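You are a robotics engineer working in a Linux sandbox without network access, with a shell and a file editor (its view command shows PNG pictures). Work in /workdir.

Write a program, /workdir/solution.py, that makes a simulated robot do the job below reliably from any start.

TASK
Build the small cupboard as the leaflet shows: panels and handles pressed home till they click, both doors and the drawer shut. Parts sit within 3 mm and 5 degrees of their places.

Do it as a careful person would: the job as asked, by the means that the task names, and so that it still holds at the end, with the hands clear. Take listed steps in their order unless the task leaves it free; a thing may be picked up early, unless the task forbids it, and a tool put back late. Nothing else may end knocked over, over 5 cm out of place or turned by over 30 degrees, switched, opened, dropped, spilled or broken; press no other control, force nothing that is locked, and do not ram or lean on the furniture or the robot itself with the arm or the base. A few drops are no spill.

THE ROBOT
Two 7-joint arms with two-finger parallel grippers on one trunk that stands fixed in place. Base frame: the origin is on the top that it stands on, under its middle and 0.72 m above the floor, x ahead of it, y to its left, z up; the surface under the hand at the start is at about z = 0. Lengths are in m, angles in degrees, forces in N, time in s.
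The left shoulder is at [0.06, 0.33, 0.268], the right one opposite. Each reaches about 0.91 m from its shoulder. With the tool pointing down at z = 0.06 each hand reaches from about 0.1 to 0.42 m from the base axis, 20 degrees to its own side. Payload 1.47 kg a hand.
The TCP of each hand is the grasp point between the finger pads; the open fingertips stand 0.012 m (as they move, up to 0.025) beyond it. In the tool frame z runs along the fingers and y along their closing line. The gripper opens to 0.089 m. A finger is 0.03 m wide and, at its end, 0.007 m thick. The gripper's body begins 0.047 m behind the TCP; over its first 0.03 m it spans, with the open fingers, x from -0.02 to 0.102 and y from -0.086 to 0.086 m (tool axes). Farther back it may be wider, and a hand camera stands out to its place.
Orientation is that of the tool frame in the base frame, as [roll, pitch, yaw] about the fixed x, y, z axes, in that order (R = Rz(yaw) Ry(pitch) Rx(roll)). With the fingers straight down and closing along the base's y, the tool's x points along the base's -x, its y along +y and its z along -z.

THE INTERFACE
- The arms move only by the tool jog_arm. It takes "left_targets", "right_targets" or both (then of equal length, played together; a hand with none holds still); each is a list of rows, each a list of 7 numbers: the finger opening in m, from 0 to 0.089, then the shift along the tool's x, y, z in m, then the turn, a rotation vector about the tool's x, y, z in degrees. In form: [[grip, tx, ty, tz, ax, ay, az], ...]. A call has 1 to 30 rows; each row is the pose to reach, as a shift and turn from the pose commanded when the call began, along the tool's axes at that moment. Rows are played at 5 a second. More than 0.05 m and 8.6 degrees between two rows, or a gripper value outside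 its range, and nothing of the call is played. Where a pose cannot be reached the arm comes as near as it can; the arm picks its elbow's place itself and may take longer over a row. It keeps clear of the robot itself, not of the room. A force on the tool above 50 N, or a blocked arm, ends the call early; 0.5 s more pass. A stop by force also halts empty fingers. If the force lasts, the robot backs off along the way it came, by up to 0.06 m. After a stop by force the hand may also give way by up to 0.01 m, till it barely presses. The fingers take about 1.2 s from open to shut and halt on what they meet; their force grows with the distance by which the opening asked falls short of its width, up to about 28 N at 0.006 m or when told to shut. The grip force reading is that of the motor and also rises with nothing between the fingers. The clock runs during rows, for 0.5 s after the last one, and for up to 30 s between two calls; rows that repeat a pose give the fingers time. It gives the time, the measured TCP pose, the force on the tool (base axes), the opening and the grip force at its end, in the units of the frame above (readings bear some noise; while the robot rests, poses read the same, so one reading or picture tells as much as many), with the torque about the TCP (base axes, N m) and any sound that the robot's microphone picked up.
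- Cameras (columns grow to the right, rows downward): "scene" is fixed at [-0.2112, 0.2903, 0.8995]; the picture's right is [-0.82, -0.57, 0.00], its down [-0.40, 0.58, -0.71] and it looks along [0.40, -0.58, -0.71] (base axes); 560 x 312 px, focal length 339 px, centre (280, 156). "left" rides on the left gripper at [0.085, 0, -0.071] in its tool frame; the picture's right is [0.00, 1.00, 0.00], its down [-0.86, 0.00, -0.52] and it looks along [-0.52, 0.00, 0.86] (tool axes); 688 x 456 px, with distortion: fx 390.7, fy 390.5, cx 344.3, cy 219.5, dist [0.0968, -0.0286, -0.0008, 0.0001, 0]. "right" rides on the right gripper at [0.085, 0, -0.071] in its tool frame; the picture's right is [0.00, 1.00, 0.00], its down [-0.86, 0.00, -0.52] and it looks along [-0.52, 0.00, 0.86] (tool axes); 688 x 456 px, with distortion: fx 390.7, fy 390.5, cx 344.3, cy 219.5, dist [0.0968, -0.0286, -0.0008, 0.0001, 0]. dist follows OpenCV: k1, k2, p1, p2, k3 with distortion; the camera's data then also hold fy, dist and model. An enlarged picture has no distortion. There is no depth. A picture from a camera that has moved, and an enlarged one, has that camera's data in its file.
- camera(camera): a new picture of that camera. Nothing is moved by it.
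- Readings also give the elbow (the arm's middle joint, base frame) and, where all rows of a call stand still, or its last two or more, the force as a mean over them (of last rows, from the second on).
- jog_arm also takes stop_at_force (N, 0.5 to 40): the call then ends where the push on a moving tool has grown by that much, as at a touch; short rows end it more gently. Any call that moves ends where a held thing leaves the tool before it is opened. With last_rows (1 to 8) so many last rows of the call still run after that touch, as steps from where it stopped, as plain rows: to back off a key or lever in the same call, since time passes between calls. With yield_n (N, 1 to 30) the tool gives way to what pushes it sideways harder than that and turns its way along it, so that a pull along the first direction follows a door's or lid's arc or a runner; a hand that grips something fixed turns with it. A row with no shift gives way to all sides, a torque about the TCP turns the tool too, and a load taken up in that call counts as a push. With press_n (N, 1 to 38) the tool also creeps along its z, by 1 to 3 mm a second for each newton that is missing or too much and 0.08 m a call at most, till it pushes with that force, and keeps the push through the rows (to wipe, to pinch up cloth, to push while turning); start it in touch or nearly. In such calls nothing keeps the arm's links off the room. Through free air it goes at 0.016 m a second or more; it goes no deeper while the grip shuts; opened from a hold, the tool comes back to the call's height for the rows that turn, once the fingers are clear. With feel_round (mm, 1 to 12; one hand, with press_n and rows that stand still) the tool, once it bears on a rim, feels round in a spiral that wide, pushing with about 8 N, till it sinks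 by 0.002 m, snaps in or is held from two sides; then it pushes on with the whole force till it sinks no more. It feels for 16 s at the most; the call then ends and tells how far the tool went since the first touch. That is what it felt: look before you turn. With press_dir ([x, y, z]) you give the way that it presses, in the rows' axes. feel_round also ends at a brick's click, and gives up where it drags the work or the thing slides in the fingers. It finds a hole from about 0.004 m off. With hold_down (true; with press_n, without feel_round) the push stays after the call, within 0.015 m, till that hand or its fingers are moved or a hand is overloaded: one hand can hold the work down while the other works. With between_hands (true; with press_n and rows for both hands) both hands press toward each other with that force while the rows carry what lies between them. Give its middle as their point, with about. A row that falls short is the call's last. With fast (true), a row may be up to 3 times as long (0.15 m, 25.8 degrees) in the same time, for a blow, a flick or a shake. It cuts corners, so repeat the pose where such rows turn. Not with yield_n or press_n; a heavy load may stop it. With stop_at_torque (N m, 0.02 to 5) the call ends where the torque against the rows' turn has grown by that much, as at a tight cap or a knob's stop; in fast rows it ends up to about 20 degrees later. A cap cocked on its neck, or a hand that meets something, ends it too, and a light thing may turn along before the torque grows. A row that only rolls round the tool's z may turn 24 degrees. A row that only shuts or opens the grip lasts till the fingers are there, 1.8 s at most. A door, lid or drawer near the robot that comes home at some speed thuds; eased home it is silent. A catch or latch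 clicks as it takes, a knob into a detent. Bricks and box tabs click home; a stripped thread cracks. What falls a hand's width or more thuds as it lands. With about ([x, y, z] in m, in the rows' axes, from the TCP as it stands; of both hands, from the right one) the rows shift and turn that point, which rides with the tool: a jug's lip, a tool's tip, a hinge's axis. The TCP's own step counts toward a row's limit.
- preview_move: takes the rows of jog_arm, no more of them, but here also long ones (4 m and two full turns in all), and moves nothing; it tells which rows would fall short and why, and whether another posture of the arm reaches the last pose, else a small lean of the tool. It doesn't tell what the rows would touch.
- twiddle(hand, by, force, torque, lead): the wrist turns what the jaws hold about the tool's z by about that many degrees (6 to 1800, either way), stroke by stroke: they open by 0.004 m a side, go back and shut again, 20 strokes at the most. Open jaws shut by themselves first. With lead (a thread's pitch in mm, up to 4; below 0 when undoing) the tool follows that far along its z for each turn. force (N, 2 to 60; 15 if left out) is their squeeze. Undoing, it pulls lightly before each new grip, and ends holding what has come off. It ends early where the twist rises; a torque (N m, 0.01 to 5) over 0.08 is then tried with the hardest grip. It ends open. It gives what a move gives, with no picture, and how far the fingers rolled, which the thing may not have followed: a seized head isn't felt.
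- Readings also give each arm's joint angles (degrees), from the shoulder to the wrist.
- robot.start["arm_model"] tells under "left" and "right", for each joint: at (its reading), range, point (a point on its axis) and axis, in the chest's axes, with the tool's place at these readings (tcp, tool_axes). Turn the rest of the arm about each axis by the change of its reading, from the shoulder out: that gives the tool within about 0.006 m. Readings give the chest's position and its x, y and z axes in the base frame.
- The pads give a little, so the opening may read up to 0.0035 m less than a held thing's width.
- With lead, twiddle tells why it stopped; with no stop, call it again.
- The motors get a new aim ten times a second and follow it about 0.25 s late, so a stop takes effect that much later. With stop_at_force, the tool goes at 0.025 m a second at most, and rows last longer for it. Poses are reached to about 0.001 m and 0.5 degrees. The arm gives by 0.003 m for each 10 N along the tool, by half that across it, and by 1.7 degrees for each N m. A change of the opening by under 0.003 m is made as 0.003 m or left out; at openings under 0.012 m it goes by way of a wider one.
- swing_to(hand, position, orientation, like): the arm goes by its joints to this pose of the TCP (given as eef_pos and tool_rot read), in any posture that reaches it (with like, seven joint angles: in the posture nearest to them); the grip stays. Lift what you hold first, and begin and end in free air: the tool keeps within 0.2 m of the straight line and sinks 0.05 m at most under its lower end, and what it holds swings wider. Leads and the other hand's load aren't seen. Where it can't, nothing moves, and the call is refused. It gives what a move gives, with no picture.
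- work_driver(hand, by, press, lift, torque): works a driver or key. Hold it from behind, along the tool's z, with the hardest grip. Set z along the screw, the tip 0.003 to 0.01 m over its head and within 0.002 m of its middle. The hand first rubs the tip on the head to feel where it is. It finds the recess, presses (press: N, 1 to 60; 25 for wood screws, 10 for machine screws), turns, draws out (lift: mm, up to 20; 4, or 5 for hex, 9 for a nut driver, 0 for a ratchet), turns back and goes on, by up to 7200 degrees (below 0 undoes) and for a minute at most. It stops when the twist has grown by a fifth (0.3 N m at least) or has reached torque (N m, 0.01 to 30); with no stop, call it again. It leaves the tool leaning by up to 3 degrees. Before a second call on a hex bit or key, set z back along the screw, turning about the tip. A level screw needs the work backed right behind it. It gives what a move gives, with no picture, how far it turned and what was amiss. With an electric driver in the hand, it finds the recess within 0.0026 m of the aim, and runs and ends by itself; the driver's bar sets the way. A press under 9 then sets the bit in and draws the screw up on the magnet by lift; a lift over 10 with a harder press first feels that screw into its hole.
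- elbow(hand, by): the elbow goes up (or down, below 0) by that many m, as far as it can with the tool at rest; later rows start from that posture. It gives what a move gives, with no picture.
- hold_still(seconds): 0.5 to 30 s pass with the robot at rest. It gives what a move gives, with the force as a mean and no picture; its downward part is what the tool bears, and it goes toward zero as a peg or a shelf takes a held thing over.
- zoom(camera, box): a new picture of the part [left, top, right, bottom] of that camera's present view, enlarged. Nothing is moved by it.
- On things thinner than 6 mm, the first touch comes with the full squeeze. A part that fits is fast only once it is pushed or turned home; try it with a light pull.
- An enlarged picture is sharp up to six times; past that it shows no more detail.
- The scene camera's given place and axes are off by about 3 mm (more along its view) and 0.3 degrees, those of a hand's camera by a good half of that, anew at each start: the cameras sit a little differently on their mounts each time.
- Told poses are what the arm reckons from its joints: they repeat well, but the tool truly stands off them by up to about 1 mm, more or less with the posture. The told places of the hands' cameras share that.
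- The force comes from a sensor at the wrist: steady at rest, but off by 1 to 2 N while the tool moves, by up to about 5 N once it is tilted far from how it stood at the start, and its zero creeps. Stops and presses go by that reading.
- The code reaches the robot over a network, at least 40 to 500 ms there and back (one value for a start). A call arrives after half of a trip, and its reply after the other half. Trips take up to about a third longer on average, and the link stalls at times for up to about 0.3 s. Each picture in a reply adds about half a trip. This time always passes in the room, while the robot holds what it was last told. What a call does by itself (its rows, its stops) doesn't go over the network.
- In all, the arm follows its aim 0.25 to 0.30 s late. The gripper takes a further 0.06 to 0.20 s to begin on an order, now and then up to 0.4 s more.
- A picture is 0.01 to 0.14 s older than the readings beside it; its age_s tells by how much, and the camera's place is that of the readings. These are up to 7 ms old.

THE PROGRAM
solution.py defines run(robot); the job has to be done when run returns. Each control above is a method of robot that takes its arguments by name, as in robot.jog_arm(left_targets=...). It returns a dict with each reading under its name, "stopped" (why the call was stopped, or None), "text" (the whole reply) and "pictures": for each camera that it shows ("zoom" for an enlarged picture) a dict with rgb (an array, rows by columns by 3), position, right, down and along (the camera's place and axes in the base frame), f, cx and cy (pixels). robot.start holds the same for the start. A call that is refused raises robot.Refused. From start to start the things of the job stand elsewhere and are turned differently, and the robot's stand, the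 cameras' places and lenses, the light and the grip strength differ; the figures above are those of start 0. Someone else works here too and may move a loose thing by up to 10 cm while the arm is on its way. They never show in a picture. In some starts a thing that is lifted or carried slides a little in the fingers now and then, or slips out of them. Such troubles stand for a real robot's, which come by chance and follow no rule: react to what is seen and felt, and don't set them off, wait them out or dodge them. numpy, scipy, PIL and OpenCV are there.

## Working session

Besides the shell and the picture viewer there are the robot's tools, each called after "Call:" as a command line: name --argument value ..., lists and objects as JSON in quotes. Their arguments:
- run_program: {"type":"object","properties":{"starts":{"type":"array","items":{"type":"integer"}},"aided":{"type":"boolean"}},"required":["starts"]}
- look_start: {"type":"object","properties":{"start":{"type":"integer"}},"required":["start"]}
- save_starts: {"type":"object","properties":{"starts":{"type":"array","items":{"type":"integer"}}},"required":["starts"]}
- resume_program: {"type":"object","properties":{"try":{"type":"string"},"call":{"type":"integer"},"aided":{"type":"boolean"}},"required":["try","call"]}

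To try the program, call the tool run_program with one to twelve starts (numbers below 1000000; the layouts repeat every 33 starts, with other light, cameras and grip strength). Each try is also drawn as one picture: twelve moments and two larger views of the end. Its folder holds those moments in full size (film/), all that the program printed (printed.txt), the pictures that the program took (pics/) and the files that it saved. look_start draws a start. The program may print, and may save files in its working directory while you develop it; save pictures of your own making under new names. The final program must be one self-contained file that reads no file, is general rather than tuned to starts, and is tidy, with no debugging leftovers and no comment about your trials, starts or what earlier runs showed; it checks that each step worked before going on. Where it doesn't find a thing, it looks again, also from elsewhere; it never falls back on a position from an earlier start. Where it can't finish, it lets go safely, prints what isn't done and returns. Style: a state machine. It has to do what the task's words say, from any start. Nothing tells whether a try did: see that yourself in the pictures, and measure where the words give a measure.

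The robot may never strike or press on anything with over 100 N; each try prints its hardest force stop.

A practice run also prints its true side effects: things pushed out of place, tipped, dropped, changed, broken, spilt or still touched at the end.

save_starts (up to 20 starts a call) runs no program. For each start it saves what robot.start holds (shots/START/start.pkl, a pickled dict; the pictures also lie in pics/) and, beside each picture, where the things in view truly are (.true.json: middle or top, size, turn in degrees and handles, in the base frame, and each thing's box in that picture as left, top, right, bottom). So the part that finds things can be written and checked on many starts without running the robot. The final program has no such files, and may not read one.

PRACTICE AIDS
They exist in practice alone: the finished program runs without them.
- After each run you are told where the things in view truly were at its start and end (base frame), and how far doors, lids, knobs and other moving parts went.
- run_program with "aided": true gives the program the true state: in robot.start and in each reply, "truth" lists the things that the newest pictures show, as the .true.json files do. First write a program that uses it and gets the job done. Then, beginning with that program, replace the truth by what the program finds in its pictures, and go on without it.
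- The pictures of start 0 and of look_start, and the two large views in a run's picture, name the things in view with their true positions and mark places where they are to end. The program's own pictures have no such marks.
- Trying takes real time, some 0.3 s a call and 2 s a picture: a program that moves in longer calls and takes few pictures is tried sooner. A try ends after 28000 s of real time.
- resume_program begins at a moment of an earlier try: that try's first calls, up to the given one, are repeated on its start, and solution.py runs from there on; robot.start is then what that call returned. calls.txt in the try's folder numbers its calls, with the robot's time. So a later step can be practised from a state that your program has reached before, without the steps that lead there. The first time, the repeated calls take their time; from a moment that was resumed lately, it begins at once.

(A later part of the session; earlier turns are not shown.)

Call:
run_program --starts '[440,442,445,447,452,453,455,456,458,459,460,461]'

```text
start 440: the program ran to its end; ended at 1070 s after 544 calls; force stops 0; side effects: none; picture: runs/039_start440/film.png
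truly, at the start (base frame, m): small cupboard plinth middle [0.377, -0.284, 0.014], turned -116.0 degrees; left small pink door middle [0.223, 0.064, 0.065], turned -78.0 degrees; right small pink door middle [0.249, -0.057, 0.065], turned -78.0 degrees; small drawer middle [0.538, -0.766, 0.027], turned 145.0 degrees; tall back panel middle [0.344, 0.027, 0.066], turned -78.0 degrees; tall side panel middle [0.277, 0.076, 0.066], turned -168.0 degrees; tall side panel middle [0.303, -0.045, 0.066], turned -168.0 degrees; door handle middle [0.199, -0.468, 0.009], turned 11.0 degrees; door handle middle [0.021, -0.488, 0.009], turned -71.0 degrees; small cupboard shelf middle [0.282, -0.738, 0.015], turned 125.0 degrees; low back panel middle [0.182, -0.008, 0.044], turned -78.0 degrees; low side panel middle [0.115, 0.041, 0.044], turned -168.0 degrees; low side panel middle [0.142, -0.08, 0.044], turned -168.0 degrees; small cupboard top middle [0.389, -0.51, 0.016], turned -98.0 degrees; carrying handle middle [0.562, -0.544, 0.008], turned -157.0 degrees; small cupboard leaflet middle [0.655, -0.204, 0.133], turned -92.0 degrees
truly, at the end (base frame, m): small cupboard plinth middle [0.381, -0.285, 0.014], turned -117.0 degrees; left small pink door middle [0.353, -0.223, 0.071], turned -117.0 degrees; right small pink door middle [0.314, -0.3, 0.071], turned -116.0 degrees; small drawer middle [0.366, -0.279, 0.17], turned -117.0 degrees; tall side panel middle [0.344, -0.358, 0.072], turned 63.0 degrees; tall side panel middle [0.418, -0.212, 0.072], turned 63.0 degrees; door handle middle [0.339, -0.235, 0.112], turned -117.0 degrees; door handle middle [0.315, -0.281, 0.112], turned -116.0 degrees; small cupboard shelf middle [0.381, -0.285, 0.137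], turned -117.0 degrees; low side panel middle [0.344, -0.358, 0.171], turned 62.0 degrees; low side panel middle [0.418, -0.212, 0.171], turned 63.0 degrees; small cupboard top middle [0.381, -0.285, 0.214], turned -117.0 degrees; carrying handle middle [0.381, -0.285, 0.243], turned -117.0 degrees
The tall back is in.
The tall side is in.
The tall side is in.
The left door is in.
The right door is in.
The door handle is in.
The door handle is in.
The shelf is in.
The low back is in.
The low side is in.
The low side is in.
The top is in.
The carrying handle is in.
The drawer is in.
The cupboard is built.

start 442: the program ran to its end; ended at 2039 s after 1053 calls; force stops 0; side effects: none; picture: runs/039_start442/film.png
truly, at the start (base frame, m): small cupboard plinth middle [0.244, 0.103, 0.014], turned -164.0 degrees; left small pink door middle [0.379, 0.434, 0.065], turned -95.0 degrees; right small pink door middle [0.368, 0.311, 0.065], turned -95.0 degrees; small drawer middle [0.472, -0.32, 0.027], turned -153.0 degrees; tall back panel middle [0.483, 0.363, 0.066], turned -95.0 degrees; tall side panel middle [0.434, 0.429, 0.066], turned 175.0 degrees; tall side panel middle [0.423, 0.306, 0.066], turned 175.0 degrees; door handle middle [0.146, -0.235, 0.009], turned -3.0 degrees; door handle middle [0.176, -0.292, 0.009], turned -73.0 degrees; small cupboard shelf middle [0.233, -0.108, 0.015], turned 159.0 degrees; low back panel middle [0.319, 0.378, 0.044], turned -95.0 degrees; low side panel middle [0.27, 0.445, 0.044], turned 175.0 degrees; low side panel middle [0.258, 0.321, 0.044], turned 175.0 degrees; small cupboard top middle [0.434, 0.043, 0.016], turned 93.0 degrees; packing insert middle [0.374, 0.373, 0.014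], turned -95.0 degrees; small cupboard leaflet middle [0.665, 0.051, 0.133], turned -92.0 degrees
truly, at the end (base frame, m): small cupboard plinth middle [0.24, 0.107, 0.014], turned -164.0 degrees; small drawer middle [0.472, -0.32, 0.027], turned -153.0 degrees; tall back panel middle [0.255, 0.058, 0.072], turned -164.0 degrees; tall side panel middle [0.161, 0.085, 0.072], turned 16.0 degrees; tall side panel middle [0.319, 0.13, 0.072], turned 16.0 degrees; small cupboard shelf middle [0.24, 0.107, 0.137], turned -164.0 degrees; low back panel middle [0.255, 0.058, 0.171], turned -164.0 degrees; low side panel middle [0.161, 0.085, 0.171], turned 17.0 degrees; small cupboard top middle [0.24, 0.107, 0.214], turned -164.0 degrees; carrying handle middle [0.091, -0.403, 0.008], turned 29.0 degrees
The tall back is in.
The tall side is in.
The tall side is in.
The left door is in.
The right door is in.
The door handle is in.
The door handle is in.
The shelf is in.
The low back is in.
The low side is in.
The low side is in.
The top is in.
Trouble: the fingers missed the carrying handle.
Trouble: the right arm cannot get at the carrying handle.
Trouble: the carrying handle lay where no hand could take it.
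Trouble: the carrying handle lay where no hand could take it.
Trouble: the carrying handle lay where no hand could take it.
Trouble: the carrying handle lay where no hand could take it.
Trouble: the carrying handle lay where no hand could take it.
Trouble: the carrying handle lay where no hand could take it.
Trouble: the carrying handle lay where no hand could take it.
Trouble: the carrying handle lay where no hand could take it.
Trouble: the carrying handle lay where no hand could take it.
Trouble: the carrying handle lay where no hand could take it.
Trouble: the right arm falls short of its goal.
Trouble: the right arm falls short of its goal.
Trouble: the right arm falls short of its goal.
Trouble: the right arm falls short of its goal.
Trouble: the right arm falls short of its goal.
Trouble: the carrying handle lay where no hand could take it.
Trouble: the carrying handle lay where no hand could take it.
Trouble: the carrying handle lay where no hand could take it.
Not done: carrying handle, drawer

start 445: the program ran to its end; ended at 1082 s after 559 calls; force stops 0; side effects: none; picture: runs/039_start445/film.png
truly, at the start (base frame, m): small cupboard plinth middle [0.253, -0.286, 0.014], turned 3.0 degrees; left small pink door middle [0.244, 0.076, 0.065], turned -64.0 degrees; right small pink door middle [0.298, -0.035, 0.065], turned -64.0 degrees; small drawer middle [0.536, -0.692, 0.027], turned 136.0 degrees; tall back panel middle [0.37, 0.069, 0.066], turned -64.0 degrees; tall side panel middle [0.293, 0.1, 0.066], turned -154.0 degrees; tall side panel middle [0.348, -0.011, 0.066], turned -154.0 degrees; door handle middle [0.141, -0.703, 0.009], turned 173.0 degrees; door handle middle [0.355, -0.792, 0.009], turned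 -89.0 degrees; small cupboard shelf middle [0.224, -0.494, 0.015], turned -6.0 degrees; low back panel middle [0.222, -0.004, 0.044], turned -64.0 degrees; low side panel middle [0.145, 0.028, 0.044], turned -154.0 degrees; low side panel middle [0.2, -0.083, 0.044], turned -154.0 degrees; small cupboard top middle [0.467, -0.346, 0.016], turned 80.0 degrees; carrying handle middle [0.323, -0.689, 0.008], turned -51.0 degrees; small cupboard leaflet middle [0.668, -0.302, 0.133], turned -91.0 degrees
truly, at the end (base frame, m): small cupboard plinth middle [0.297, -0.282, 0.014], turned 66.0 degrees; left small pink door middle [0.328, -0.343, 0.071], turned 67.0 degrees; right small pink door middle [0.362, -0.264, 0.071], turned 66.0 degrees; small drawer middle [0.311, -0.288, 0.17], turned 66.0 degrees; tall back panel middle [0.249, -0.261, 0.072], turned -114.0 degrees; tall side panel middle [0.329, -0.207, 0.072], turned 66.0 degrees; tall side panel middle [0.264, -0.357, 0.072], turned 67.0 degrees; door handle middle [0.341, -0.33, 0.112], turned 67.0 degrees; door handle middle [0.362, -0.283, 0.112], turned 66.0 degrees; small cupboard shelf middle [0.297, -0.282, 0.137], turned 66.0 degrees; low back panel middle [0.249, -0.261, 0.171], turned -114.0 degrees; low side panel middle [0.33, -0.207, 0.171], turned 66.0 degrees; low side panel middle [0.263, -0.357, 0.171], turned 67.0 degrees; small cupboard top middle [0.297, -0.282, 0.214], turned 66.0 degrees; carrying handle middle [0.297, -0.282, 0.243], turned 66.0 degrees
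The tall back is in.
The tall side is in.
The tall side is in.
The left door is in.
The right door is in.
The door handle is in.
The door handle is in.
The shelf is in.
The low back is in.
The low side is in.
The low side is in.
The top is in.
The carrying handle is in.
The drawer is in.
The cupboard is built.

start 447: the program ran to its end; ended at 1128 s after 616 calls; force stops 0; side effects: none; picture: runs/039_start447/film.png
truly, at the start (base frame, m): small cupboard plinth middle [0.258, -0.298, 0.014], turned -97.0 degrees; left small pink door middle [0.279, 0.095, 0.065], turned -121.0 degrees; right small pink door middle [0.216, -0.011, 0.065], turned -121.0 degrees; small drawer middle [0.504, -0.747, 0.027], turned 91.0 degrees; tall back panel middle [0.342, -0.014, 0.066], turned -121.0 degrees; door handle middle [0.178, -0.662, 0.009], turned 133.0 degrees; door handle middle [0.216, -0.797, 0.009], turned -44.0 degrees; small cupboard shelf middle [0.153, -0.491, 0.015], turned -179.0 degrees; low back panel middle [0.2, 0.07, 0.044], turned -121.0 degrees; low side panel middle [0.185, 0.152, 0.044], turned 149.0 degrees; low side panel middle [0.121, 0.045, 0.044], turned 149.0 degrees; small cupboard top middle [0.372, -0.523, 0.016], turned 45.0 degrees; carrying handle middle [0.314, -0.762, 0.008], turned -73.0 degrees; small cupboard leaflet middle [0.654, -0.242, 0.133], turned -95.0 degrees; packing insert middle [0.247, 0.042, 0.014], turned -121.0 degrees
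truly, at the end (base frame, m): small cupboard plinth middle [0.309, -0.273, 0.014], turned -141.0 degrees; left small pink door middle [0.309, -0.205, 0.071], turned -140.0 degrees; right small pink door middle [0.242, -0.259, 0.071], turned -141.0 degrees; small drawer middle [0.301, -0.26, 0.17], turned -141.0 degrees; tall back panel middle [0.342, -0.313, 0.072], turned -140.0 degrees; tall side panel middle [0.246, -0.325, 0.072], turned 39.0 degrees; tall side panel middle [0.372, -0.221, 0.072], turned -141.0 degrees; door handle middle [0.291, -0.21, 0.112], turned -141.0 degrees; door handle middle [0.251, -0.243, 0.112], turned -140.0 degrees; small cupboard shelf middle [0.309, -0.273, 0.137], turned -140.0 degrees; low back panel middle [0.342, -0.313, 0.171], turned -141.0 degrees; low side panel middle [0.246, -0.325, 0.171], turned 39.0 degrees; low side panel middle [0.372, -0.221, 0.171], turned 40.0 degrees; small cupboard top middle [0.309, -0.273, 0.214], turned -141.0 degrees; carrying handle middle [0.309, -0.273, 0.243], turned 39.0 degrees
The tall back is in.
The tall side is in.
The tall side is in.
The left door is in.
The right door is in.
The door handle is in.
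The door handle is in.
The shelf is in.
The low back is in.
The low side is in.
The low side is in.
The top is in.
The carrying handle is in.
The drawer is in.
The cupboard is built.

start 452: the program ran to its end; ended at 1349 s after 757 calls; force stops 0; side effects: none; picture: runs/039_start452/film.png
truly, at the start (base frame, m): small cupboard plinth middle [0.372, -0.29, 0.014], turned 57.0 degrees; left small pink door middle [0.247, 0.076, 0.065], turned -90.0 degrees; right small pink door middle [0.246, -0.048, 0.065], turned -90.0 degrees; small drawer middle [0.46, -0.756, 0.027], turned -150.0 degrees; tall back panel middle [0.357, 0.013, 0.066], turned -90.0 degrees; tall side panel middle [0.302, 0.076, 0.066], turned 180.0 degrees; tall side panel middle [0.301, -0.048, 0.066], turned 180.0 degrees; door handle middle [0.623, -0.6, 0.009], turned 76.0 degrees; door handle middle [0.059, -0.722, 0.009], turned 89.0 degrees; small cupboard shelf middle [0.067, -0.55, 0.015], turned -95.0 degrees; low back panel middle [0.192, 0.015, 0.044], turned -90.0 degrees; low side panel middle [0.137, 0.077, 0.044], turned 180.0 degrees; low side panel middle [0.136, -0.047, 0.044], turned 180.0 degrees; small cupboard top middle [0.427, -0.519, 0.016], turned -92.0 degrees; carrying handle middle [0.263, -0.758, 0.008], turned 104.0 degrees; packing insert middle [0.247, 0.014, 0.014], turned -90.0 degrees
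truly, at the end (base frame, m): small cupboard plinth middle [0.368, -0.296, 0.014], turned 56.0 degrees; left small pink door middle [0.387, -0.361, 0.071], turned 56.0 degrees; right small pink door middle [0.436, -0.29, 0.071], turned 56.0 degrees; small drawer middle [0.379, -0.305, 0.17], turned 56.0 degrees; tall back panel middle [0.325, -0.266, 0.072], turned -124.0 degrees; tall side panel middle [0.321, -0.363, 0.072], turned 56.0 degrees; door handle middle [0.403, -0.351, 0.112], turned 56.0 degrees; door handle middle [0.432, -0.309, 0.112], turned 55.0 degrees; small cupboard shelf middle [0.368, -0.296, 0.137], turned 56.0 degrees; low back panel middle [0.325, -0.266, 0.171], turned -124.0 degrees; low side panel middle [0.321, -0.363, 0.171], turned 56.0 degrees; small cupboard top middle [0.368, -0.296, 0.214], turned 56.0 degrees; carrying handle middle [0.368, -0.296, 0.243], turned -124.0 degrees
The tall back is in.
The tall side is in.
The tall side is in.
The left door is in.
The right door is in.
The door handle is in.
The door handle is in.
Trouble: the shelf slipped out of the fingers.
The shelf is in.
The low back is in.
The low side is in.
The low side is in.
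The top is in.
The carrying handle is in.
The drawer is in.
The cupboard is built.

start 453: the program ran to its end; ended at 1208 s after 599 calls; force stops 0; side effects: none; picture: runs/039_start453/film.png
truly, at the start (base frame, m): small cupboard plinth middle [0.169, 0.01, 0.014], turned 18.0 degrees; left small pink door middle [0.328, 0.372, 0.065], turned -65.0 degrees; right small pink door middle [0.379, 0.26, 0.065], turned -65.0 degrees; small drawer middle [0.574, -0.391, 0.027], turned -101.0 degrees; tall back panel middle [0.454, 0.362, 0.066], turned -65.0 degrees; tall side panel middle [0.378, 0.395, 0.066], turned -155.0 degrees; tall side panel middle [0.429, 0.282, 0.066], turned -155.0 degrees; door handle middle [0.336, -0.378, 0.009], turned -7.0 degrees; small cupboard shelf middle [0.25, -0.241, 0.015], turned -86.0 degrees; low back panel middle [0.304, 0.293, 0.044], turned -65.0 degrees; low side panel middle [0.228, 0.327, 0.044], turned -155.0 degrees; low side panel middle [0.279, 0.214, 0.044], turned -155.0 degrees; small cupboard top middle [0.436, -0.113, 0.016], turned -132.0 degrees; carrying handle middle [0.272, -0.461, 0.008], turned 89.0 degrees; packing insert middle [0.354, 0.316, 0.014], turned -65.0 degrees; small cupboard leaflet middle [0.667, -0.022, 0.133], turned -92.0 degrees
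truly, at the end (base frame, m): small cupboard plinth middle [0.17, 0.01, 0.014], turned 17.0 degrees; left small pink door middle [0.145, -0.053, 0.071], turned 17.0 degrees; right small pink door middle [0.227, -0.028, 0.071], turned 17.0 degrees; small drawer middle [0.174, -0.005, 0.17], turned 17.0 degrees; tall back panel middle [0.155, 0.06, 0.072], turned 17.0 degrees; tall side panel middle [0.248, 0.035, 0.072], turned -163.0 degrees; tall side panel middle [0.092, -0.014, 0.072], turned -163.0 degrees; door handle middle [0.163, -0.055, 0.112], turned 17.0 degrees; door handle middle [0.213, -0.04, 0.112], turned 17.0 degrees; small cupboard shelf middle [0.17, 0.01, 0.137], turned 17.0 degrees; low back panel middle [0.155, 0.06, 0.171], turned 17.0 degrees; low side panel middle [0.092, -0.014, 0.171], turned -163.0 degrees; small cupboard top middle [0.17, 0.01, 0.214], turned 17.0 degrees; carrying handle middle [0.17, 0.01, 0.243], turned -163.0 degrees
The tall back is in.
The tall side is in.
The tall side is in.
The left door is in.
The right door is in.
Trouble: the door handle has to be taken in another way.
The door handle is in.
The door handle is in.
The shelf is in.
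The low back is in.
The low side is in.
The low side is in.
Trouble: the top slipped out of the fingers.
The top is in.
The carrying handle is in.
The drawer is in.
The cupboard is built.

start 455: the program ran to its end; ended at 1180 s after 636 calls; force stops 0; side effects: none; picture: runs/039_start455/film.png
truly, at the start (base frame, m): small cupboard plinth middle [0.211, -0.001, 0.014], turned -153.0 degrees; left small pink door middle [0.297, 0.368, 0.065], turned -76.0 degrees; right small pink door middle [0.326, 0.247, 0.065], turned -76.0 degrees; small drawer middle [0.489, -0.304, 0.027], turned 80.0 degrees; tall back panel middle [0.418, 0.334, 0.066], turned -76.0 degrees; tall side panel middle [0.35, 0.381, 0.066], turned -166.0 degrees; tall side panel middle [0.379, 0.26, 0.066], turned -166.0 degrees; door handle middle [0.283, -0.392, 0.009], turned 149.0 degrees; small cupboard shelf middle [0.297, -0.233, 0.015], turned -95.0 degrees; low back panel middle [0.258, 0.295, 0.044], turned -76.0 degrees; low side panel middle [0.19, 0.342, 0.044], turned -166.0 degrees; low side panel middle [0.219, 0.222, 0.044], turned -166.0 degrees; small cupboard top middle [0.453, -0.074, 0.016], turned -89.0 degrees; carrying handle middle [0.142, -0.418, 0.008], turned 9.0 degrees; small cupboard leaflet middle [0.663, 0.068, 0.133], turned -88.0 degrees; packing insert middle [0.311, 0.308, 0.014], turned -76.0 degrees
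truly, at the end (base frame, m): small cupboard plinth middle [0.205, -0.002, 0.014], turned -153.0 degrees; left small pink door middle [0.218, 0.065, 0.071], turned -153.0 degrees; right small pink door middle [0.143, 0.025, 0.071], turned -153.0 degrees; small drawer middle [0.197, 0.012, 0.17], turned -153.0 degrees; tall back panel middle [0.229, -0.049, 0.072], turned -153.0 degrees; tall side panel middle [0.278, 0.035, 0.072], turned -153.0 degrees; door handle middle [0.2, 0.063, 0.112], turned -153.0 degrees; door handle middle [0.154, 0.039, 0.112], turned -153.0 degrees; small cupboard shelf middle [0.205, -0.002, 0.137], turned -153.0 degrees; low back panel middle [0.229, -0.049, 0.171], turned -153.0 degrees; low side panel middle [0.278, 0.035, 0.171], turned -153.0 degrees; small cupboard top middle [0.205, -0.002, 0.214], turned -153.0 degrees; carrying handle middle [0.205, -0.002, 0.243], turned -153.0 degrees
The tall back is in.
The tall side is in.
The tall side is in.
The left door is in.
The right door is in.
The door handle is in.
The door handle is in.
Trouble: something is in the way of the fingers at the shelf.
Trouble: the shelf is not where it was.
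The shelf is in.
The low back is in.
The low side is in.
The low side is in.
The top is in.
The carrying handle is in.
The drawer is in.
The cupboard is built.

start 456: the program ran to its end; ended at 1128 s after 612 calls; force stops 0; side effects: none; picture: runs/039_start456/film.png
truly, at the start (base frame, m): small cupboard plinth middle [0.303, -0.306, 0.014], turned 83.0 degrees; left small pink door middle [0.221, 0.016, 0.065], turned -85.0 degrees; right small pink door middle [0.231, -0.107, 0.065], turned -85.0 degrees; small drawer middle [0.442, -0.658, 0.027], turned -125.0 degrees; tall back panel middle [0.336, -0.037, 0.066], turned -85.0 degrees; tall side panel middle [0.276, 0.021, 0.066], turned -175.0 degrees; tall side panel middle [0.286, -0.103, 0.066], turned -175.0 degrees; door handle middle [0.261, -0.804, 0.009], turned -29.0 degrees; door handle middle [0.193, -0.771, 0.009], turned 113.0 degrees; small cupboard shelf middle [0.214, -0.549, 0.015], turned 172.0 degrees; low back panel middle [0.171, -0.05, 0.044], turned -85.0 degrees; low side panel middle [0.121, -0.116, 0.044], turned -175.0 degrees; small cupboard top middle [0.469, -0.378, 0.016], turned -82.0 degrees; carrying handle middle [0.101, -0.713, 0.008], turned 57.0 degrees; packing insert middle [0.226, -0.046, 0.014], turned -85.0 degrees; small cupboard leaflet middle [0.662, -0.3, 0.133], turned -90.0 degrees
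truly, at the end (base frame, m): small cupboard plinth middle [0.296, -0.302, 0.014], turned 82.0 degrees; left small pink door middle [0.343, -0.351, 0.071], turned 83.0 degrees; right small pink door middle [0.354, -0.266, 0.071], turned 82.0 degrees; small drawer middle [0.311, -0.303, 0.17], turned 82.0 degrees; tall back panel middle [0.244, -0.295, 0.072], turned -97.0 degrees; tall side panel middle [0.307, -0.22, 0.072], turned 82.0 degrees; tall side panel middle [0.285, -0.383, 0.072], turned 82.0 degrees; door handle middle [0.352, -0.335, 0.112], turned 83.0 degrees; door handle middle [0.359, -0.284, 0.112], turned 82.0 degrees; small cupboard shelf middle [0.296, -0.302, 0.137], turned 82.0 degrees; low back panel middle [0.244, -0.295, 0.171], turned -98.0 degrees; low side panel middle [0.307, -0.22, 0.171], turned 82.0 degrees; low side panel middle [0.285, -0.383, 0.171], turned 83.0 degrees; small cupboard top middle [0.296, -0.302, 0.214], turned 82.0 degrees; carrying handle middle [0.296, -0.302, 0.243], turned -98.0 degrees
The tall back is in.
The tall side is in.
The tall side is in.
The left door is in.
The right door is in.
Trouble: the fingers missed the door handle.
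Trouble: the door handle is not where it was.
The door handle is in.
The door handle is in.
The shelf is in.
The low back is in.
The low side is in.
The low side is in.
The top is in.
The carrying handle is in.
The drawer is in.
The cupboard is built.

start 458: the program ran to its end; ended at 1287 s after 685 calls; force stops 0; side effects: none; picture: runs/039_start458/film.png
truly, at the start (base frame, m): small cupboard plinth middle [0.284, -0.307, 0.014], turned 34.0 degrees; left small pink door middle [0.202, 0.054, 0.065], turned -86.0 degrees; right small pink door middle [0.212, -0.07, 0.065], turned -86.0 degrees; small drawer middle [0.524, -0.713, 0.027], turned 168.0 degrees; tall back panel middle [0.316, 0.0, 0.066], turned -86.0 degrees; tall side panel middle [0.257, 0.058, 0.066], turned -176.0 degrees; tall side panel middle [0.266, -0.066, 0.066], turned -176.0 degrees; door handle middle [0.108, -0.716, 0.009], turned -31.0 degrees; door handle middle [0.197, -0.592, 0.009], turned 60.0 degrees; small cupboard shelf middle [0.033, -0.579, 0.015], turned 95.0 degrees; low back panel middle [0.152, -0.012, 0.044], turned -86.0 degrees; low side panel middle [0.092, 0.045, 0.044], turned -176.0 degrees; low side panel middle [0.102, -0.078, 0.044], turned -176.0 degrees; small cupboard top middle [0.343, -0.52, 0.016], turned -87.0 degrees; carrying handle middle [0.251, -0.762, 0.008], turned -76.0 degrees; packing insert middle [0.207, -0.008, 0.014], turned -86.0 degrees
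truly, at the end (base frame, m): small cupboard plinth middle [0.326, -0.286, 0.014], turned 33.0 degrees; left small pink door middle [0.318, -0.353, 0.071], turned 33.0 degrees; right small pink door middle [0.39, -0.307, 0.071], turned 33.0 degrees; small drawer middle [0.333, -0.299, 0.17], turned 32.0 degrees; tall back panel middle [0.297, -0.242, 0.072], turned -147.0 degrees; tall side panel middle [0.257, -0.33, 0.072], turned 33.0 degrees; door handle middle [0.38, -0.322, 0.112], turned 32.0 degrees; door handle middle [0.336, -0.35, 0.112], turned 33.0 degrees; small cupboard shelf middle [0.326, -0.286, 0.137], turned 33.0 degrees; low back panel middle [0.298, -0.242, 0.171], turned -148.0 degrees; small cupboard top middle [0.326, -0.286, 0.214], turned 33.0 degrees; carrying handle middle [0.326, -0.286, 0.243], turned 33.0 degrees
The tall back is in.
The tall side is in.
The tall side is in.
The left door is in.
The right door is in.
The door handle is in.
Trouble: the door handle does not go into its seat.
The door handle is in.
The shelf is in.
The low back is in.
The low side is in.
The low side is in.
The top is in.
The carrying handle is in.
Trouble: the drawer slipped out of the fingers.
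The drawer is in.
The cupboard is built.

start 459: the program ran to its end; ended at 1112 s after 621 calls; force stops 0; side effects: none; picture: runs/039_start459/film.png
truly, at the start (base frame, m): small cupboard plinth middle [0.203, 0.089, 0.014], turned -146.0 degrees; left small pink door middle [0.307, 0.425, 0.065], turned -95.0 degrees; right small pink door middle [0.296, 0.302, 0.065], turned -95.0 degrees; small drawer middle [0.593, -0.266, 0.027], turned -66.0 degrees; tall back panel middle [0.411, 0.355, 0.066], turned -95.0 degrees; tall side panel middle [0.361, 0.421, 0.066], turned 175.0 degrees; tall side panel middle [0.351, 0.297, 0.066], turned 175.0 degrees; door handle middle [0.245, -0.319, 0.009], turned -143.0 degrees; door handle middle [0.092, -0.131, 0.009], turned 14.0 degrees; small cupboard shelf middle [0.263, -0.125, 0.015], turned -90.0 degrees; low back panel middle [0.247, 0.368, 0.044], turned -95.0 degrees; low side panel middle [0.197, 0.434, 0.044], turned 175.0 degrees; low side panel middle [0.187, 0.311, 0.044], turned 175.0 degrees; small cupboard top middle [0.434, 0.107, 0.016], turned 166.0 degrees; carrying handle middle [0.357, -0.31, 0.008], turned 84.0 degrees; small cupboard leaflet middle [0.666, 0.098, 0.133], turned -89.0 degrees
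truly, at the end (base frame, m): small cupboard plinth middle [0.254, 0.071, 0.014], turned -145.0 degrees; left small pink door middle [0.258, 0.139, 0.071], turned -145.0 degrees; right small pink door middle [0.188, 0.09, 0.071], turned -144.0 degrees; small drawer middle [0.244, 0.083, 0.17], turned -145.0 degrees; tall back panel middle [0.283, 0.028, 0.072], turned 35.0 degrees; tall side panel middle [0.186, 0.024, 0.072], turned 35.0 degrees; tall side panel middle [0.321, 0.118, 0.072], turned -145.0 degrees; door handle middle [0.197, 0.106, 0.112], turned -144.0 degrees; door handle middle [0.24, 0.135, 0.112], turned -144.0 degrees; small cupboard shelf middle [0.254, 0.071, 0.137], turned -145.0 degrees; low side panel middle [0.186, 0.024, 0.171], turned 35.0 degrees; small cupboard top middle [0.254, 0.071, 0.214], turned -145.0 degrees; carrying handle middle [0.254, 0.071, 0.243], turned -145.0 degrees
The tall back is in.
The tall side is in.
The tall side is in.
The left door is in.
The right door is in.
The door handle is in.
The door handle is in.
The shelf is in.
The low back is in.
The low side is in.
The low side is in.
The top is in.
The carrying handle is in.
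Trouble: something is in the way of the fingers at the drawer.
The drawer is in.
The cupboard is built.

start 460: the program ran to its end; ended at 1218 s after 615 calls; force stops 0; side effects: none; picture: runs/039_start460/film.png
truly, at the start (base frame, m): small cupboard plinth middle [0.327, 0.155, 0.014], turned -3.0 degrees; left small pink door middle [0.324, 0.462, 0.065], turned -92.0 degrees; right small pink door middle [0.319, 0.338, 0.065], turned -92.0 degrees; small drawer middle [0.455, -0.261, 0.027], turned -161.0 degrees; tall back panel middle [0.431, 0.395, 0.066], turned -92.0 degrees; tall side panel middle [0.379, 0.459, 0.066], turned 178.0 degrees; tall side panel middle [0.374, 0.335, 0.066], turned 178.0 degrees; small cupboard shelf middle [0.263, -0.025, 0.015], turned -90.0 degrees; low back panel middle [0.266, 0.402, 0.044], turned -92.0 degrees; low side panel middle [0.214, 0.466, 0.044], turned 178.0 degrees; low side panel middle [0.209, 0.342, 0.044], turned 178.0 degrees; small cupboard top middle [0.45, -0.044, 0.016], turned -85.0 degrees; packing insert middle [0.321, 0.4, 0.014], turned -92.0 degrees; small cupboard leaflet middle [0.661, 0.08, 0.133], turned -91.0 degrees
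truly, at the end (base frame, m): small cupboard plinth middle [0.321, 0.159, 0.014], turned -3.0 degrees; left small pink door middle [0.276, 0.109, 0.071], turned -3.0 degrees; right small pink door middle [0.362, 0.104, 0.071], turned -3.0 degrees; small drawer middle [0.319, 0.144, 0.17], turned -3.0 degrees; tall back panel middle [0.324, 0.211, 0.072], turned 177.0 degrees; tall side panel middle [0.403, 0.155, 0.072], turned -3.0 degrees; tall side panel middle [0.24, 0.163, 0.072], turned -3.0 degrees; door handle middle [0.344, 0.098, 0.112], turned -3.0 degrees; door handle middle [0.292, 0.1, 0.112], turned -3.0 degrees; small cupboard shelf middle [0.321, 0.159, 0.137], turned -3.0 degrees; low back panel middle [0.324, 0.211, 0.171], turned -3.0 degrees; small cupboard top middle [0.321, 0.159, 0.214], turned -3.0 degrees; carrying handle middle [0.321, 0.159, 0.243], turned 177.0 degrees
The tall back is in.
The tall side is in.
The tall side is in.
The left door is in.
The right door is in.
The door handle is in.
The door handle is in.
The shelf is in.
The low back is in.
The low side is in.
The low side is in.
The top is in.
The carrying handle is in.
The drawer is in.
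The cupboard is built.

start 461: the program ran to its end; ended at 1106 s after 583 calls; force stops 0; side effects: none; picture: runs/039_start461/film.png
truly, at the start (base frame, m): small cupboard plinth middle [0.208, 0.094, 0.014], turned 77.0 degrees; left small pink door middle [0.356, 0.436, 0.065], turned -92.0 degrees; right small pink door middle [0.352, 0.312, 0.065], turned -92.0 degrees; small drawer middle [0.597, -0.288, 0.027], turned -161.0 degrees; tall back panel middle [0.464, 0.371, 0.066], turned -92.0 degrees; tall side panel middle [0.411, 0.435, 0.066], turned 178.0 degrees; tall side panel middle [0.407, 0.311, 0.066], turned 178.0 degrees; door handle middle [0.383, -0.389, 0.009], turned -94.0 degrees; door handle middle [0.311, -0.199, 0.009], turned 88.0 degrees; small cupboard shelf middle [0.145, -0.161, 0.015], turned -169.0 degrees; low back panel middle [0.299, 0.376, 0.044], turned -92.0 degrees; low side panel middle [0.246, 0.44, 0.044], turned 178.0 degrees; low side panel middle [0.242, 0.316, 0.044], turned 178.0 degrees; small cupboard top middle [0.406, -0.055, 0.016], turned 97.0 degrees; carrying handle middle [0.304, -0.285, 0.008], turned 12.0 degrees; small cupboard leaflet middle [0.613, 0.068, 0.133], turned -88.0 degrees
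truly, at the end (base frame, m): small cupboard plinth middle [0.207, 0.096, 0.014], turned 78.0 degrees; left small pink door middle [0.249, 0.043, 0.071], turned 78.0 degrees; right small pink door middle [0.268, 0.127, 0.071], turned 78.0 degrees; small drawer middle [0.223, 0.093, 0.17], turned 77.0 degrees; tall back panel middle [0.156, 0.108, 0.072], turned 78.0 degrees; tall side panel middle [0.225, 0.176, 0.072], turned 77.0 degrees; tall side panel middle [0.189, 0.016, 0.072], turned -102.0 degrees; door handle middle [0.272, 0.109, 0.112], turned 77.0 degrees; door handle middle [0.26, 0.058, 0.112], turned 78.0 degrees; small cupboard shelf middle [0.207, 0.096, 0.137], turned 78.0 degrees; low back panel middle [0.156, 0.108, 0.171], turned 78.0 degrees; low side panel middle [0.189, 0.016, 0.171], turned 77.0 degrees; small cupboard top middle [0.207, 0.096, 0.214], turned 78.0 degrees; carrying handle middle [0.207, 0.096, 0.243], turned -102.0 degrees
The tall back is in.
The tall side is in.
The tall side is in.
The left door is in.
The right door is in.
The door handle is in.
The door handle is in.
The shelf is in.
The low back is in.
The low side is in.
The low side is in.
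The top is in.
The carrying handle is in.
Trouble: the drawer slipped out of the fingers.
The drawer is in.
The cupboard is built.
```

```bash
cd /workdir; ls runs/039_start442 runs/039_start442/film; ls runs/039_start442/pics | wc -l; cat runs/039_start442/printed.txt | head -40; head -5 runs/039_start442/calls.txt
```

```text
runs/039_start442:
calls.txt
film
film.png
pics
printed.txt
solution.py

runs/039_start442/film:
00_0s.png
01_69s.png
02_123s.png
03_200s.png
04_315s.png
05_497s.png
06_682s.png
07_885s.png
08_1091s.png
09_1345s.png
10_1666s.png
11_2039s.png
342
The tall back is in.
The tall side is in.
The tall side is in.
The left door is in.
The right door is in.
The door handle is in.
The door handle is in.
The shelf is in.
The low back is in.
The low side is in.
The low side is in.
The top is in.
Trouble: the fingers missed the carrying handle.
Trouble: the right arm cannot get at the carrying handle.
Trouble: the carrying handle lay where no hand could take it.
Trouble: the carrying handle lay where no hand could take it.
Trouble: the carrying handle lay where no hand could take it.
Trouble: the carrying handle lay where no hand could take it.
Trouble: the carrying handle lay where no hand could take it.
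Trouble: the carrying handle lay where no hand could take it.
Trouble: the carrying handle lay where no hand could take it.
Trouble: the carrying handle lay where no hand could take it.
Trouble: the carrying handle lay where no hand could take it.
Trouble: the carrying handle lay where no hand could take it.
Trouble: the right arm falls short of its goal.
Trouble: the right arm falls short of its goal.
Trouble: the right arm falls short of its goal.
Trouble: the right arm falls short of its goal.
Trouble: the right arm falls short of its goal.
Trouble: the carrying handle lay where no hand could take it.
Trouble: the carrying handle lay where no hand could take it.
Trouble: the carrying handle lay where no hand could take it.
Not done: carrying handle, drawer
1 2.3 s jog_arm
2 5.2 s swing_to
3 8.1 s swing_to
4 11.0 s swing_to
5 12.1 s jog_arm
```

View /workdir/runs/039_start442/film.png

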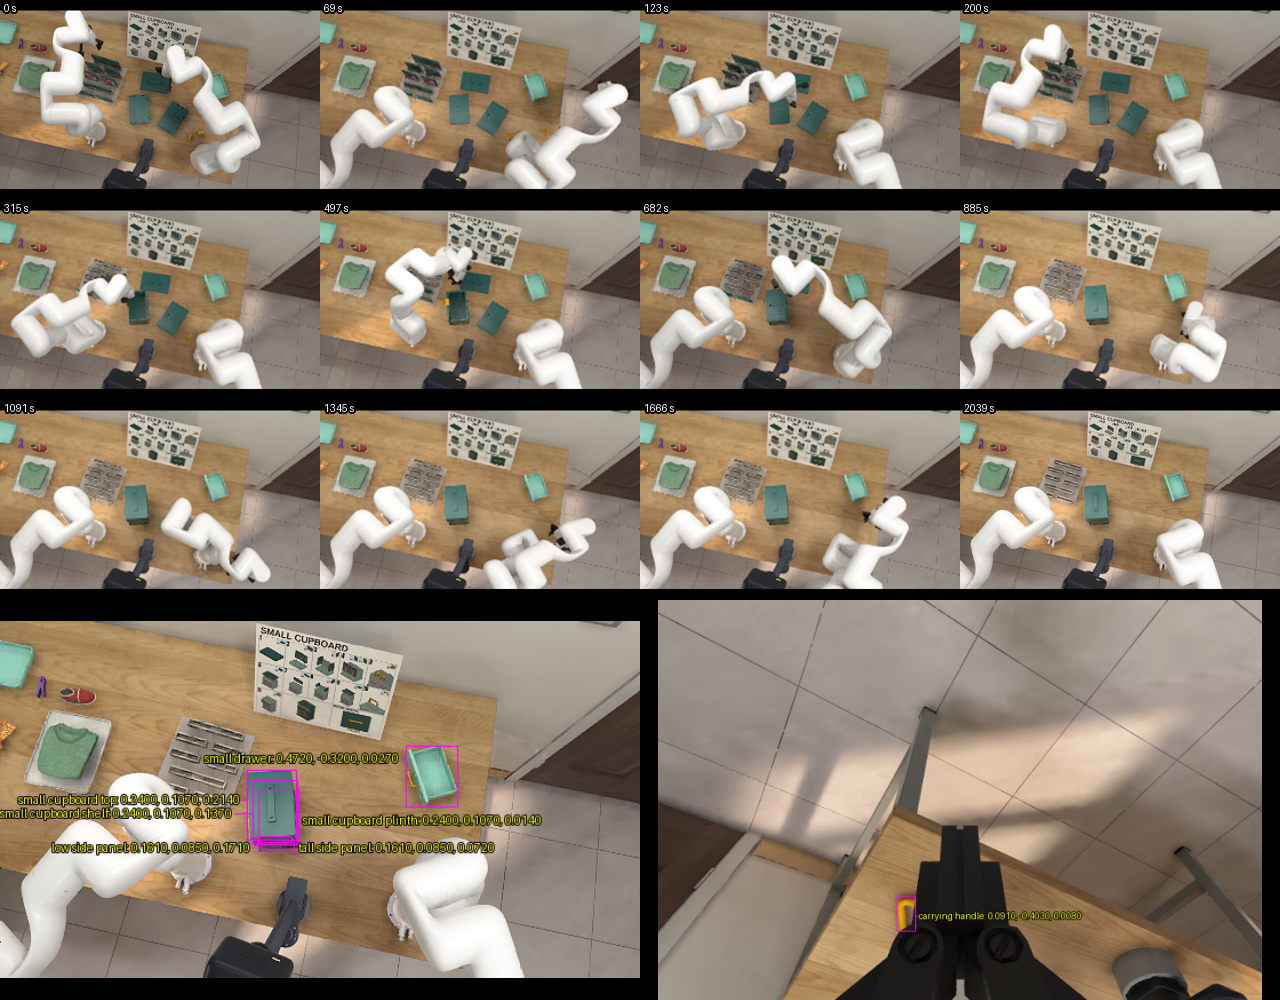

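```bash
cd /workdir && cat src/08_plan.py
```

```text
# ---------------------------------------------------------------- the leaflet's steps, and which hand takes what

@dataclass(eq=False)
class Step:
    """One part's step. Shifts are from its seat, in the cupboard's axes."""
    kind: Kind
    seat: np.ndarray                                    # its frame in the cupboard
    way: tuple                                          # the shifts through which it comes
    ledge: np.ndarray                                   # a shift at which it would rest beside its seat
    spots: tuple                                        # its points (mm) on which fingertips can press it home
    push: float = 0.0                                   # how hard it is pushed in the hand, if it clicks
    short: np.ndarray = field(default_factory=shift)    # the shift at which the hand leaves it
    pokes: int = 0


def steps_of_leaflet():
    def lowered(x, y, high=45, ledge=8):
        return (mm(x, y, high), mm(x, y, ledge + 6), mm(z=ledge + 6)), mm(x, y, ledge)

    def panels(back, side, z, top):
        return [Step(back, mm(0, 52, z), *lowered(7, 0), [(0, 0, top + 8)], 32),
                *[Step(side, mm(82 * s, 0, z) @ turn("z", 90), *lowered(0, -7, top + 40), [(0, 0, top + 8)], 32)
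                  for s in BOTH]]

    return [*panels(TALL_BACK, TALL_SIDE, 22, 100),
            *[Step(kind, mm(43 * s, -53, 22), *lowered(7 * s, -4, 140), [(-25 * s, -5, 45), (-25 * s, -23, 78)])
              for kind, s in zip(DOORS, BOTH)],
            *[Step(CLIP, mm(25.75 * s, -53, 102.4), *lowered(24 * s, 7, 50, 19), [(0, 0, 18)], 32) for s in BOTH],
            Step(SHELF, mm(z=122), *lowered(0, 7), [(0, 30, 30), (-75, 0, 22), (75, 0, 22)], 42),
            *panels(LOW_BACK, LOW_SIDE, 144, 55),
            Step(TOP, mm(z=199), *lowered(0, 7), [(0, 45, 14), (-72, 0, 14), (72, 0, 14)], 42),
            Step(HANDLE, mm(z=223), *lowered(7, 0), [(0, 0, 40), (-30, 0, 40), (30, 0, 40)], 25),
            Step(DRAWER, mm(0, -57.5, 144), (mm(0, -125, 25), mm(0, -117, 1.5)), None,
                 [(0, 0, 44), (0, -19.5, 22)], short=mm(y=-37.5))]


@dataclass
class Move:
    """One carry: of what, by which arm and grasp, from which posture to which, and to where. `then` is the
    carry by the other hand, if that takes the thing over in the air."""
    thing: Thing
    arm: Arm
    grasp: Grasp
    taking: np.ndarray
    putting: np.ndarray
    goal: np.ndarray
    cost: float
    final: bool = False
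    then: "Move" = None


LOW = (mm(z=8),)
TURNS = (0, -20, 20, -45, 45, -90, 90)
SCOOP = 40           # the slope at which a fingertip can touch the table
BACKING = np.array([mm(z=-back) for back in (0, 50, 100)])


@cache
def compatible(*pair):
    """Whether two hands have room for these grasps on a part at the same time."""
    return clearance(*[moved(hand_solids(grasp.opening), grasp.tool @ BACKING) for grasp in pair]) > SELF_GAP + 4 * MM


class Planner(Sight):
    """Chooses arms and grasps, and places to set a part down where it has to be taken anew."""

    def __init__(self, robot):
        super().__init__(robot)
        self.failures = Counter()
        self.meeting = cache(self.meeting)

    def holds(self, thing, pose, way=(mm(z=60),), exact=False, among=None):
        """The arms and grasps that can take or leave a thing at a pose, each with its cost and posture."""
        result, usable = {}, [grasp for grasp in among or thing.kind.grasps if not exact or grasp.cost < MAKESHIFT]
        for arm in self.arms:
            obstacles = self.obstacles(arm, [thing], planning=True)
            if pose is not thing.pose and clearance(moved(thing.kind.shape.solids, way[0] @ pose), obstacles) < 5 * MM:
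                continue
            for grasp in usable:
                tool, hand = pose @ grasp.tool, hand_solids(grasp.opening)
                poses = [tool, tool @ mm(z=-25), tool @ mm(z=-50), *[T @ tool for T in way[::-1]]]
                solids = moved(hand, poses)
                if lowest(solids) > 0.5 * MM and clearance(solids, obstacles) > 0.5 * MM:
                    loaded = np.vstack([hand, moved(thing.kind.shape.solids, inverse(grasp.tool))])
                    chain = self.follow(arm, [tool, *poses[2:]], loaded, obstacles)
                    if chain:
                        result[arm, grasp] = (grasp.cost + max(map(strain, chain)), chain[0])
        return result

    def clearings(self, thing):
        """Points of bare table with room for a part: one handy for each arm, and one for both."""
        grid, bare = self.bare
        radius = np.linalg.norm(np.ptp(thing.kind.shape.bounds, axis=0)) / 2
        room = cv2.distanceTransform(np.pad(bare[1:-1, 1:-1], 1), cv2.DIST_L2, 5) * CELL
        spots, room = grid[room > radius], room[room > radius]
        room = np.minimum(room, distances(spots, self.blockers(thing)).min(1) - 0.01)
        spots, room = spots[room > radius], room[room > radius]
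        bother = 4 * np.maximum(0, 0.22 - spots[:, 0]) * (np.abs(spots[:, 1]) < 0.4) - 2 * np.minimum(room, 0.12)
        reaches = [abs(np.linalg.norm(spots[:, :2] - arm.shoulder[:2], axis=1) - 0.38) for arm in self.arms]
        return spots[list({np.argmin(cost + bother) for cost in (*reaches, 2 * np.maximum(*reaches)) if len(cost)})]

    def layovers(self, thing):
        """Poses in which a part can be left for a while: in a free pocket, on the cupboard or on bare table."""
        taken = [other.pocket for other in self.standing([thing]) if other.pocket is not None]
        poses = [self.insert.pose @ pocket for pocket in pockets_for(thing.kind)
                 if all(gap(pocket, other)[0] > MM for other in taken)]
        if thing.kind is HANDLE and self.cupboard.kind.shape.bounds[1, 2] > 0.2:
            poses += [self.cupboard.pose @ turn("z", yaw) @ mm(0, 74 if yaw % 180 else 44, 213) @ twin
                      for yaw in (0, 90, 180, 270) for twin in HANDLE.twins]
        return poses + [thing.kind.laid(rest @ twin, spot, yaw) for spot, rest, twin, yaw in product(
            self.clearings(thing), thing.kind.rests(), thing.kind.twins, range(0, 360, 45))]

    def seats(self, thing, step):
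        """The ways of holding a part at its seat, for each of the turns that leave it the same."""
        axes = frame(rotation=self.cupboard.pose[:3, :3])
        way = [axes @ T @ inverse(axes @ step.short) for T in step.way]
        poses = [self.cupboard.pose @ step.short @ step.seat @ twin for twin in thing.kind.twins]
        return [(pose, self.holds(thing, pose, way, exact=True)) for pose in poses]

    def meeting(self, thing, giver, given, taken):
        """A pose in the air in which a thing can pass from one grasp to the other, with both postures; or None."""
        arms = giver, self.other(giver)
        ways, hands = zip(*[(grasp.tool @ BACKING, hand_solids(grasp.opening)) for grasp in (given, taken)])
        across = unit((ways[1][2] - ways[0][2])[:3, 3]) * np.sign(arms[1].shoulder[1])
        aligned = frame(rotation=Rotation.align_vectors([Y], [across])[0].as_matrix())
        turns = [turn("z", yaw) @ turn("y", roll) @ aligned for yaw in (0, -35, 35) for roll in range(0, 360, 45)]
        turns.sort(key=lambda T: (T @ (given.tool + taken.tool))[2, 2])
        obstacles = [self.obstacles(arm, [thing], planning=True) for arm in arms]
        for T, place in product(turns[:15], ((0.36, 0, 0.3), (0.32, 0, 0.42))):
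            pose = frame(place) @ T @ frame(-(given.tool + taken.tool)[:3, 3] / 2)
            chains = [clearance(moved(np.vstack([hand, moved(thing.kind.shape.solids, inverse(way[0]))]), pose @ way),
                                near) > 0.025 and self.follow(arm, pose @ way, hand, near)
                      for arm, hand, way, near in zip(arms, hands, ways, obstacles)]
            if all(chain and strain(chain[0]) < 1.5 for chain in chains):
                return pose, chains[0][0], chains[1][0]
        return None

    def cheapest(self, thing, holds, targets):
        """The easiest carry from a set of holds to one of the (pose, holds) targets, by one hand if that can
        be done and else by both; or None."""
        pairs = [(cost + more + 0.2 * (last[0] is not self.cupboard.seen_by) + 5 * (first != last)
                  + 0.5 * sum(self.failures[thing, arm, grasp] ** 2 for arm, grasp in {first, last}),
                  first, last, taking, putting, goal)
                 for first, (cost, taking) in holds.items() for goal, there in targets
                 for last, (more, putting) in there.items()
                 if first == last or first[0] is not last[0] and compatible(first[1], last[1])]
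        for cost, first, last, taking, putting, goal in sorted(pairs, key=by_merit)[:100]:
            if first == last:
                return Move(thing, *first, taking, putting, goal, cost)
            if meeting := self.meeting(thing, *first, last[1]):
                pose, giving, receiving = meeting
                rest = Move(thing, *last, receiving, putting, goal, 0)
                return Move(thing, *first, taking, giving, pose, cost, then=rest)
        return None

    def plan(self, thing, step):
        """The next carry that brings a part towards its seat, or None."""
        self.meeting.cache_clear()
        here, targets, stations, offers = self.holds(thing, thing.pose), self.seats(thing, step), [], []
        blocked = not here and clearance(thing.solids, self.cupboard.solids, 0.2) < 0.1
        if move := self.make_way(thing, step, np.inf if blocked else least(targets)):
            return move
        for hops in range(4 if here else 0):
            if move := self.cheapest(thing, here, targets):
                (move.then or move).final = hops == 0
                offers.append(move)
            if offers and (hops or not move.then):
                return min(offers, key=lambda offer: offer.cost)
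            stations = stations or [(pose, self.holds(thing, pose, exact=self.pocket_at(thing.kind, pose) is not None))
                                    for pose in self.layovers(thing)]
            targets = [(pose, {key: (cost + move.cost + 2, joints) for key, (cost, joints) in holds.items()})
                       for pose, holds in stations if (move := self.cheapest(thing, holds, targets))]
        return None

    def scoops(self, board):
        """The ways of standing an upside-down board on its edge, each with its cost, arm, side, grasp, first
        posture and poses of the tool: before the near edge, under it, at the pinch, and on up."""
        solids, others, hand = board.kind.shape.solids, self.blockers(board), hand_solids(WIDE)
        *halves, thickness = solids[0, 12:15] * [1, 1, 2]
        for yaw in (0, 90, 180, 270) if board.kind in BOARDS and tilt_of(board.pose) > 150 else ():
            face, half = turn("z", yaw) @ shift(z=thickness), halves[yaw % 180 == 0]
            far, *near = apply(board.pose @ face, [(0, -half, 0), (-0.016, half, 0), (0.016, half, 0)])
            pivot = flat(*far[:2], yaw_of(board.pose @ face) + 180)
            edge = np.r_[np.mean(near, 0)[:2], np.min(near, 0)[2]]
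            bite = min((edge[2] - 5.7 * MM) / np.sin(np.radians(SCOOP)), 0.02)
            way = pivot @ turn("x", np.linspace(SCOOP, 90, 6)) @ shift(y=half) @ DOWN @ inverse(face)
            way[:, 2, 3] += np.linspace(0, 4 * MM, 6)
            pinches = grasps(apply(face, (0, half, -thickness / 2)) / MM, -face[:3, 1], Z, thickness / MM, bite / MM)
            for arm, grasp in product(self.arms, pinches if bite > 2.5 * MM and far[2] < 0.02 else ()):
                pinch, lift = way[0] @ grasp.tool, -way[0][:3, 2]
                touching = pinch[:3, 3] - lift * WIDE / 2 + pinch[:3, 2] * (fingertips(WIDE) - bite)
                under = frame(edge - touching - 4 * MM * pivot[:3, 1]) @ pinch
                pushed = frame((under - pinch)[:3, 3] - lift * (under - pinch)[2, 3] / lift[2]) @ way
                poses = [frame((bite + 0.012) * pivot[:3, 1] + 0.015 * UP) @ under, under, *(pushed @ grasp.tool)]
                obstacles = self.obstacles(arm, [board], planning=True)
                if (clearance(moved(hand, poses), obstacles) > -0.5 * MM
                        and clearance(moved(solids, pushed), others) > min(clearance(board.solids, others), 0) - 2 * MM
                        and (chain := self.follow(arm, poses, hand, obstacles))):
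                    cost = max(map(strain, chain)) + 20 * half - 100 * bite + self.failures[board, arm, yaw]
                    yield cost, arm, yaw, grasp, chain[0], poses

    def runs(self, thing):
        """The free ways along which a part can be dragged, each with its cost and heading. The best ones end
        where a hand can take it."""
        start, solids, (grid, bare) = thing.pose, thing.solids, self.bare
        others = np.vstack([self.blockers(thing), *[arm.links(arm.joints)[:1] for arm in self.arms]])
        for heading, length in product(turn("z", np.arange(0, 360, 30)), (0.04, 0.08, 0.13)):
            run = -length * heading[:3, 1]
            rooms = [clearance(moved(solids, frame(share * run)), others, 0.1) for share in np.linspace(0, 1, 6)]
            ahead = np.linalg.norm(grid[..., :2] - (thing.middle + run)[:2], axis=2) < 0.06
            if min(rooms) > min(rooms[0], 0.01) - 2 * MM and bare[ahead].sum() > 0.7 * np.pi * (0.06 / CELL) ** 2:
                thing.pose = frame(run) @ start
                ways = len(self.holds(thing, thing.pose)) + len(list(self.scoops(thing)))
                thing.pose = start
                yield 0.3 * length - rooms[-1] + 1 / (1 + 3 * min(ways, 4)), run, heading

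    def cramped(self, step):
        """A cost for the cupboard, or the drawer's run, being so near a shoulder that this would sweep over it."""
        run = solids_of(box(90, (-180 if step.kind is DRAWER else -60, 60), (0, 20)))
        axes = np.array([around(arm, 0, 0) for arm in self.arms])
        return 30 * max(0, 0.165 - distances(axes, moved(run, self.cupboard.pose)).min())

    def make_way(self, thing, step, effort):
        """The smallest move of the cupboard after which the work on it is easy, or at least possible; or None."""
        cupboard, start, effort = self.cupboard, self.cupboard.pose, effort + self.cramped(step)
        if effort < 1.5 or effort < np.inf and step.kind in (RIGHT_DOOR, CLIP, SHELF):
            return None
        obstacles, shifts = self.obstacles(self.left, [cupboard], planning=True), np.arange(-4, 5) * 0.025
        goals = [shift(x, y) @ start @ turn("z", yaw) for x, y, yaw in product(shifts, shifts, TURNS) if x or y or yaw]
        goals.sort(key=lambda goal: np.dot(gap(goal, start), (25, 1 / 30))
                   - 60 * clearance(moved(PLAIN_BOARD.shape.solids, goal), self.blockers(cupboard), 0.05))
        best, tries = (max(1.0, effort - 1), None), 60
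        for goal in goals if self.holds(cupboard, start, LOW) else ():
            cupboard.pose = goal
            way = np.array([mm(z=10) @ T for T in line(start, goal, 0.01)])
            if (self.cramped(step) + 0.2 > best[0]
                    or clearance(moved(cupboard.kind.shape.solids, way), obstacles) < 5 * MM
                    or not self.holds(thing, thing.pose)):
                continue
            bother, tries = least(self.seats(thing, step)) + self.cramped(step), tries - 1
            if bother < best[0]:
                along, there = self.holds(cupboard, start, way[::-2] @ inverse(start)), self.holds(cupboard, goal, LOW)
                best = (bother, move) if (move := self.cheapest(cupboard, along, [(goal, there)])) else best
            if best[0] < 1 or (tries < 0 and best[0] < np.inf):
                break
        cupboard.pose = start
        return best[1]


def least(targets):
    """The lowest cost among (pose, holds) pairs."""
    return min((cost for _, holds in targets for cost, _ in holds.values()), default=np.inf)


def assembly(steps):
    """The cupboard after these steps. It can be lifted by the parts that are snapped into it."""
    holds = [replace(grasp, tool=step.seat @ grasp.tool) for step in steps if step.push and step.kind is not CLIP
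             for grasp in step.kind.grasps if grasp.tool[2, 2] < -0.8]
    return Kind("cupboard", joined([(PLINTH, np.eye(4))] + [(step.kind, step.seat) for step in steps]), holds)
```

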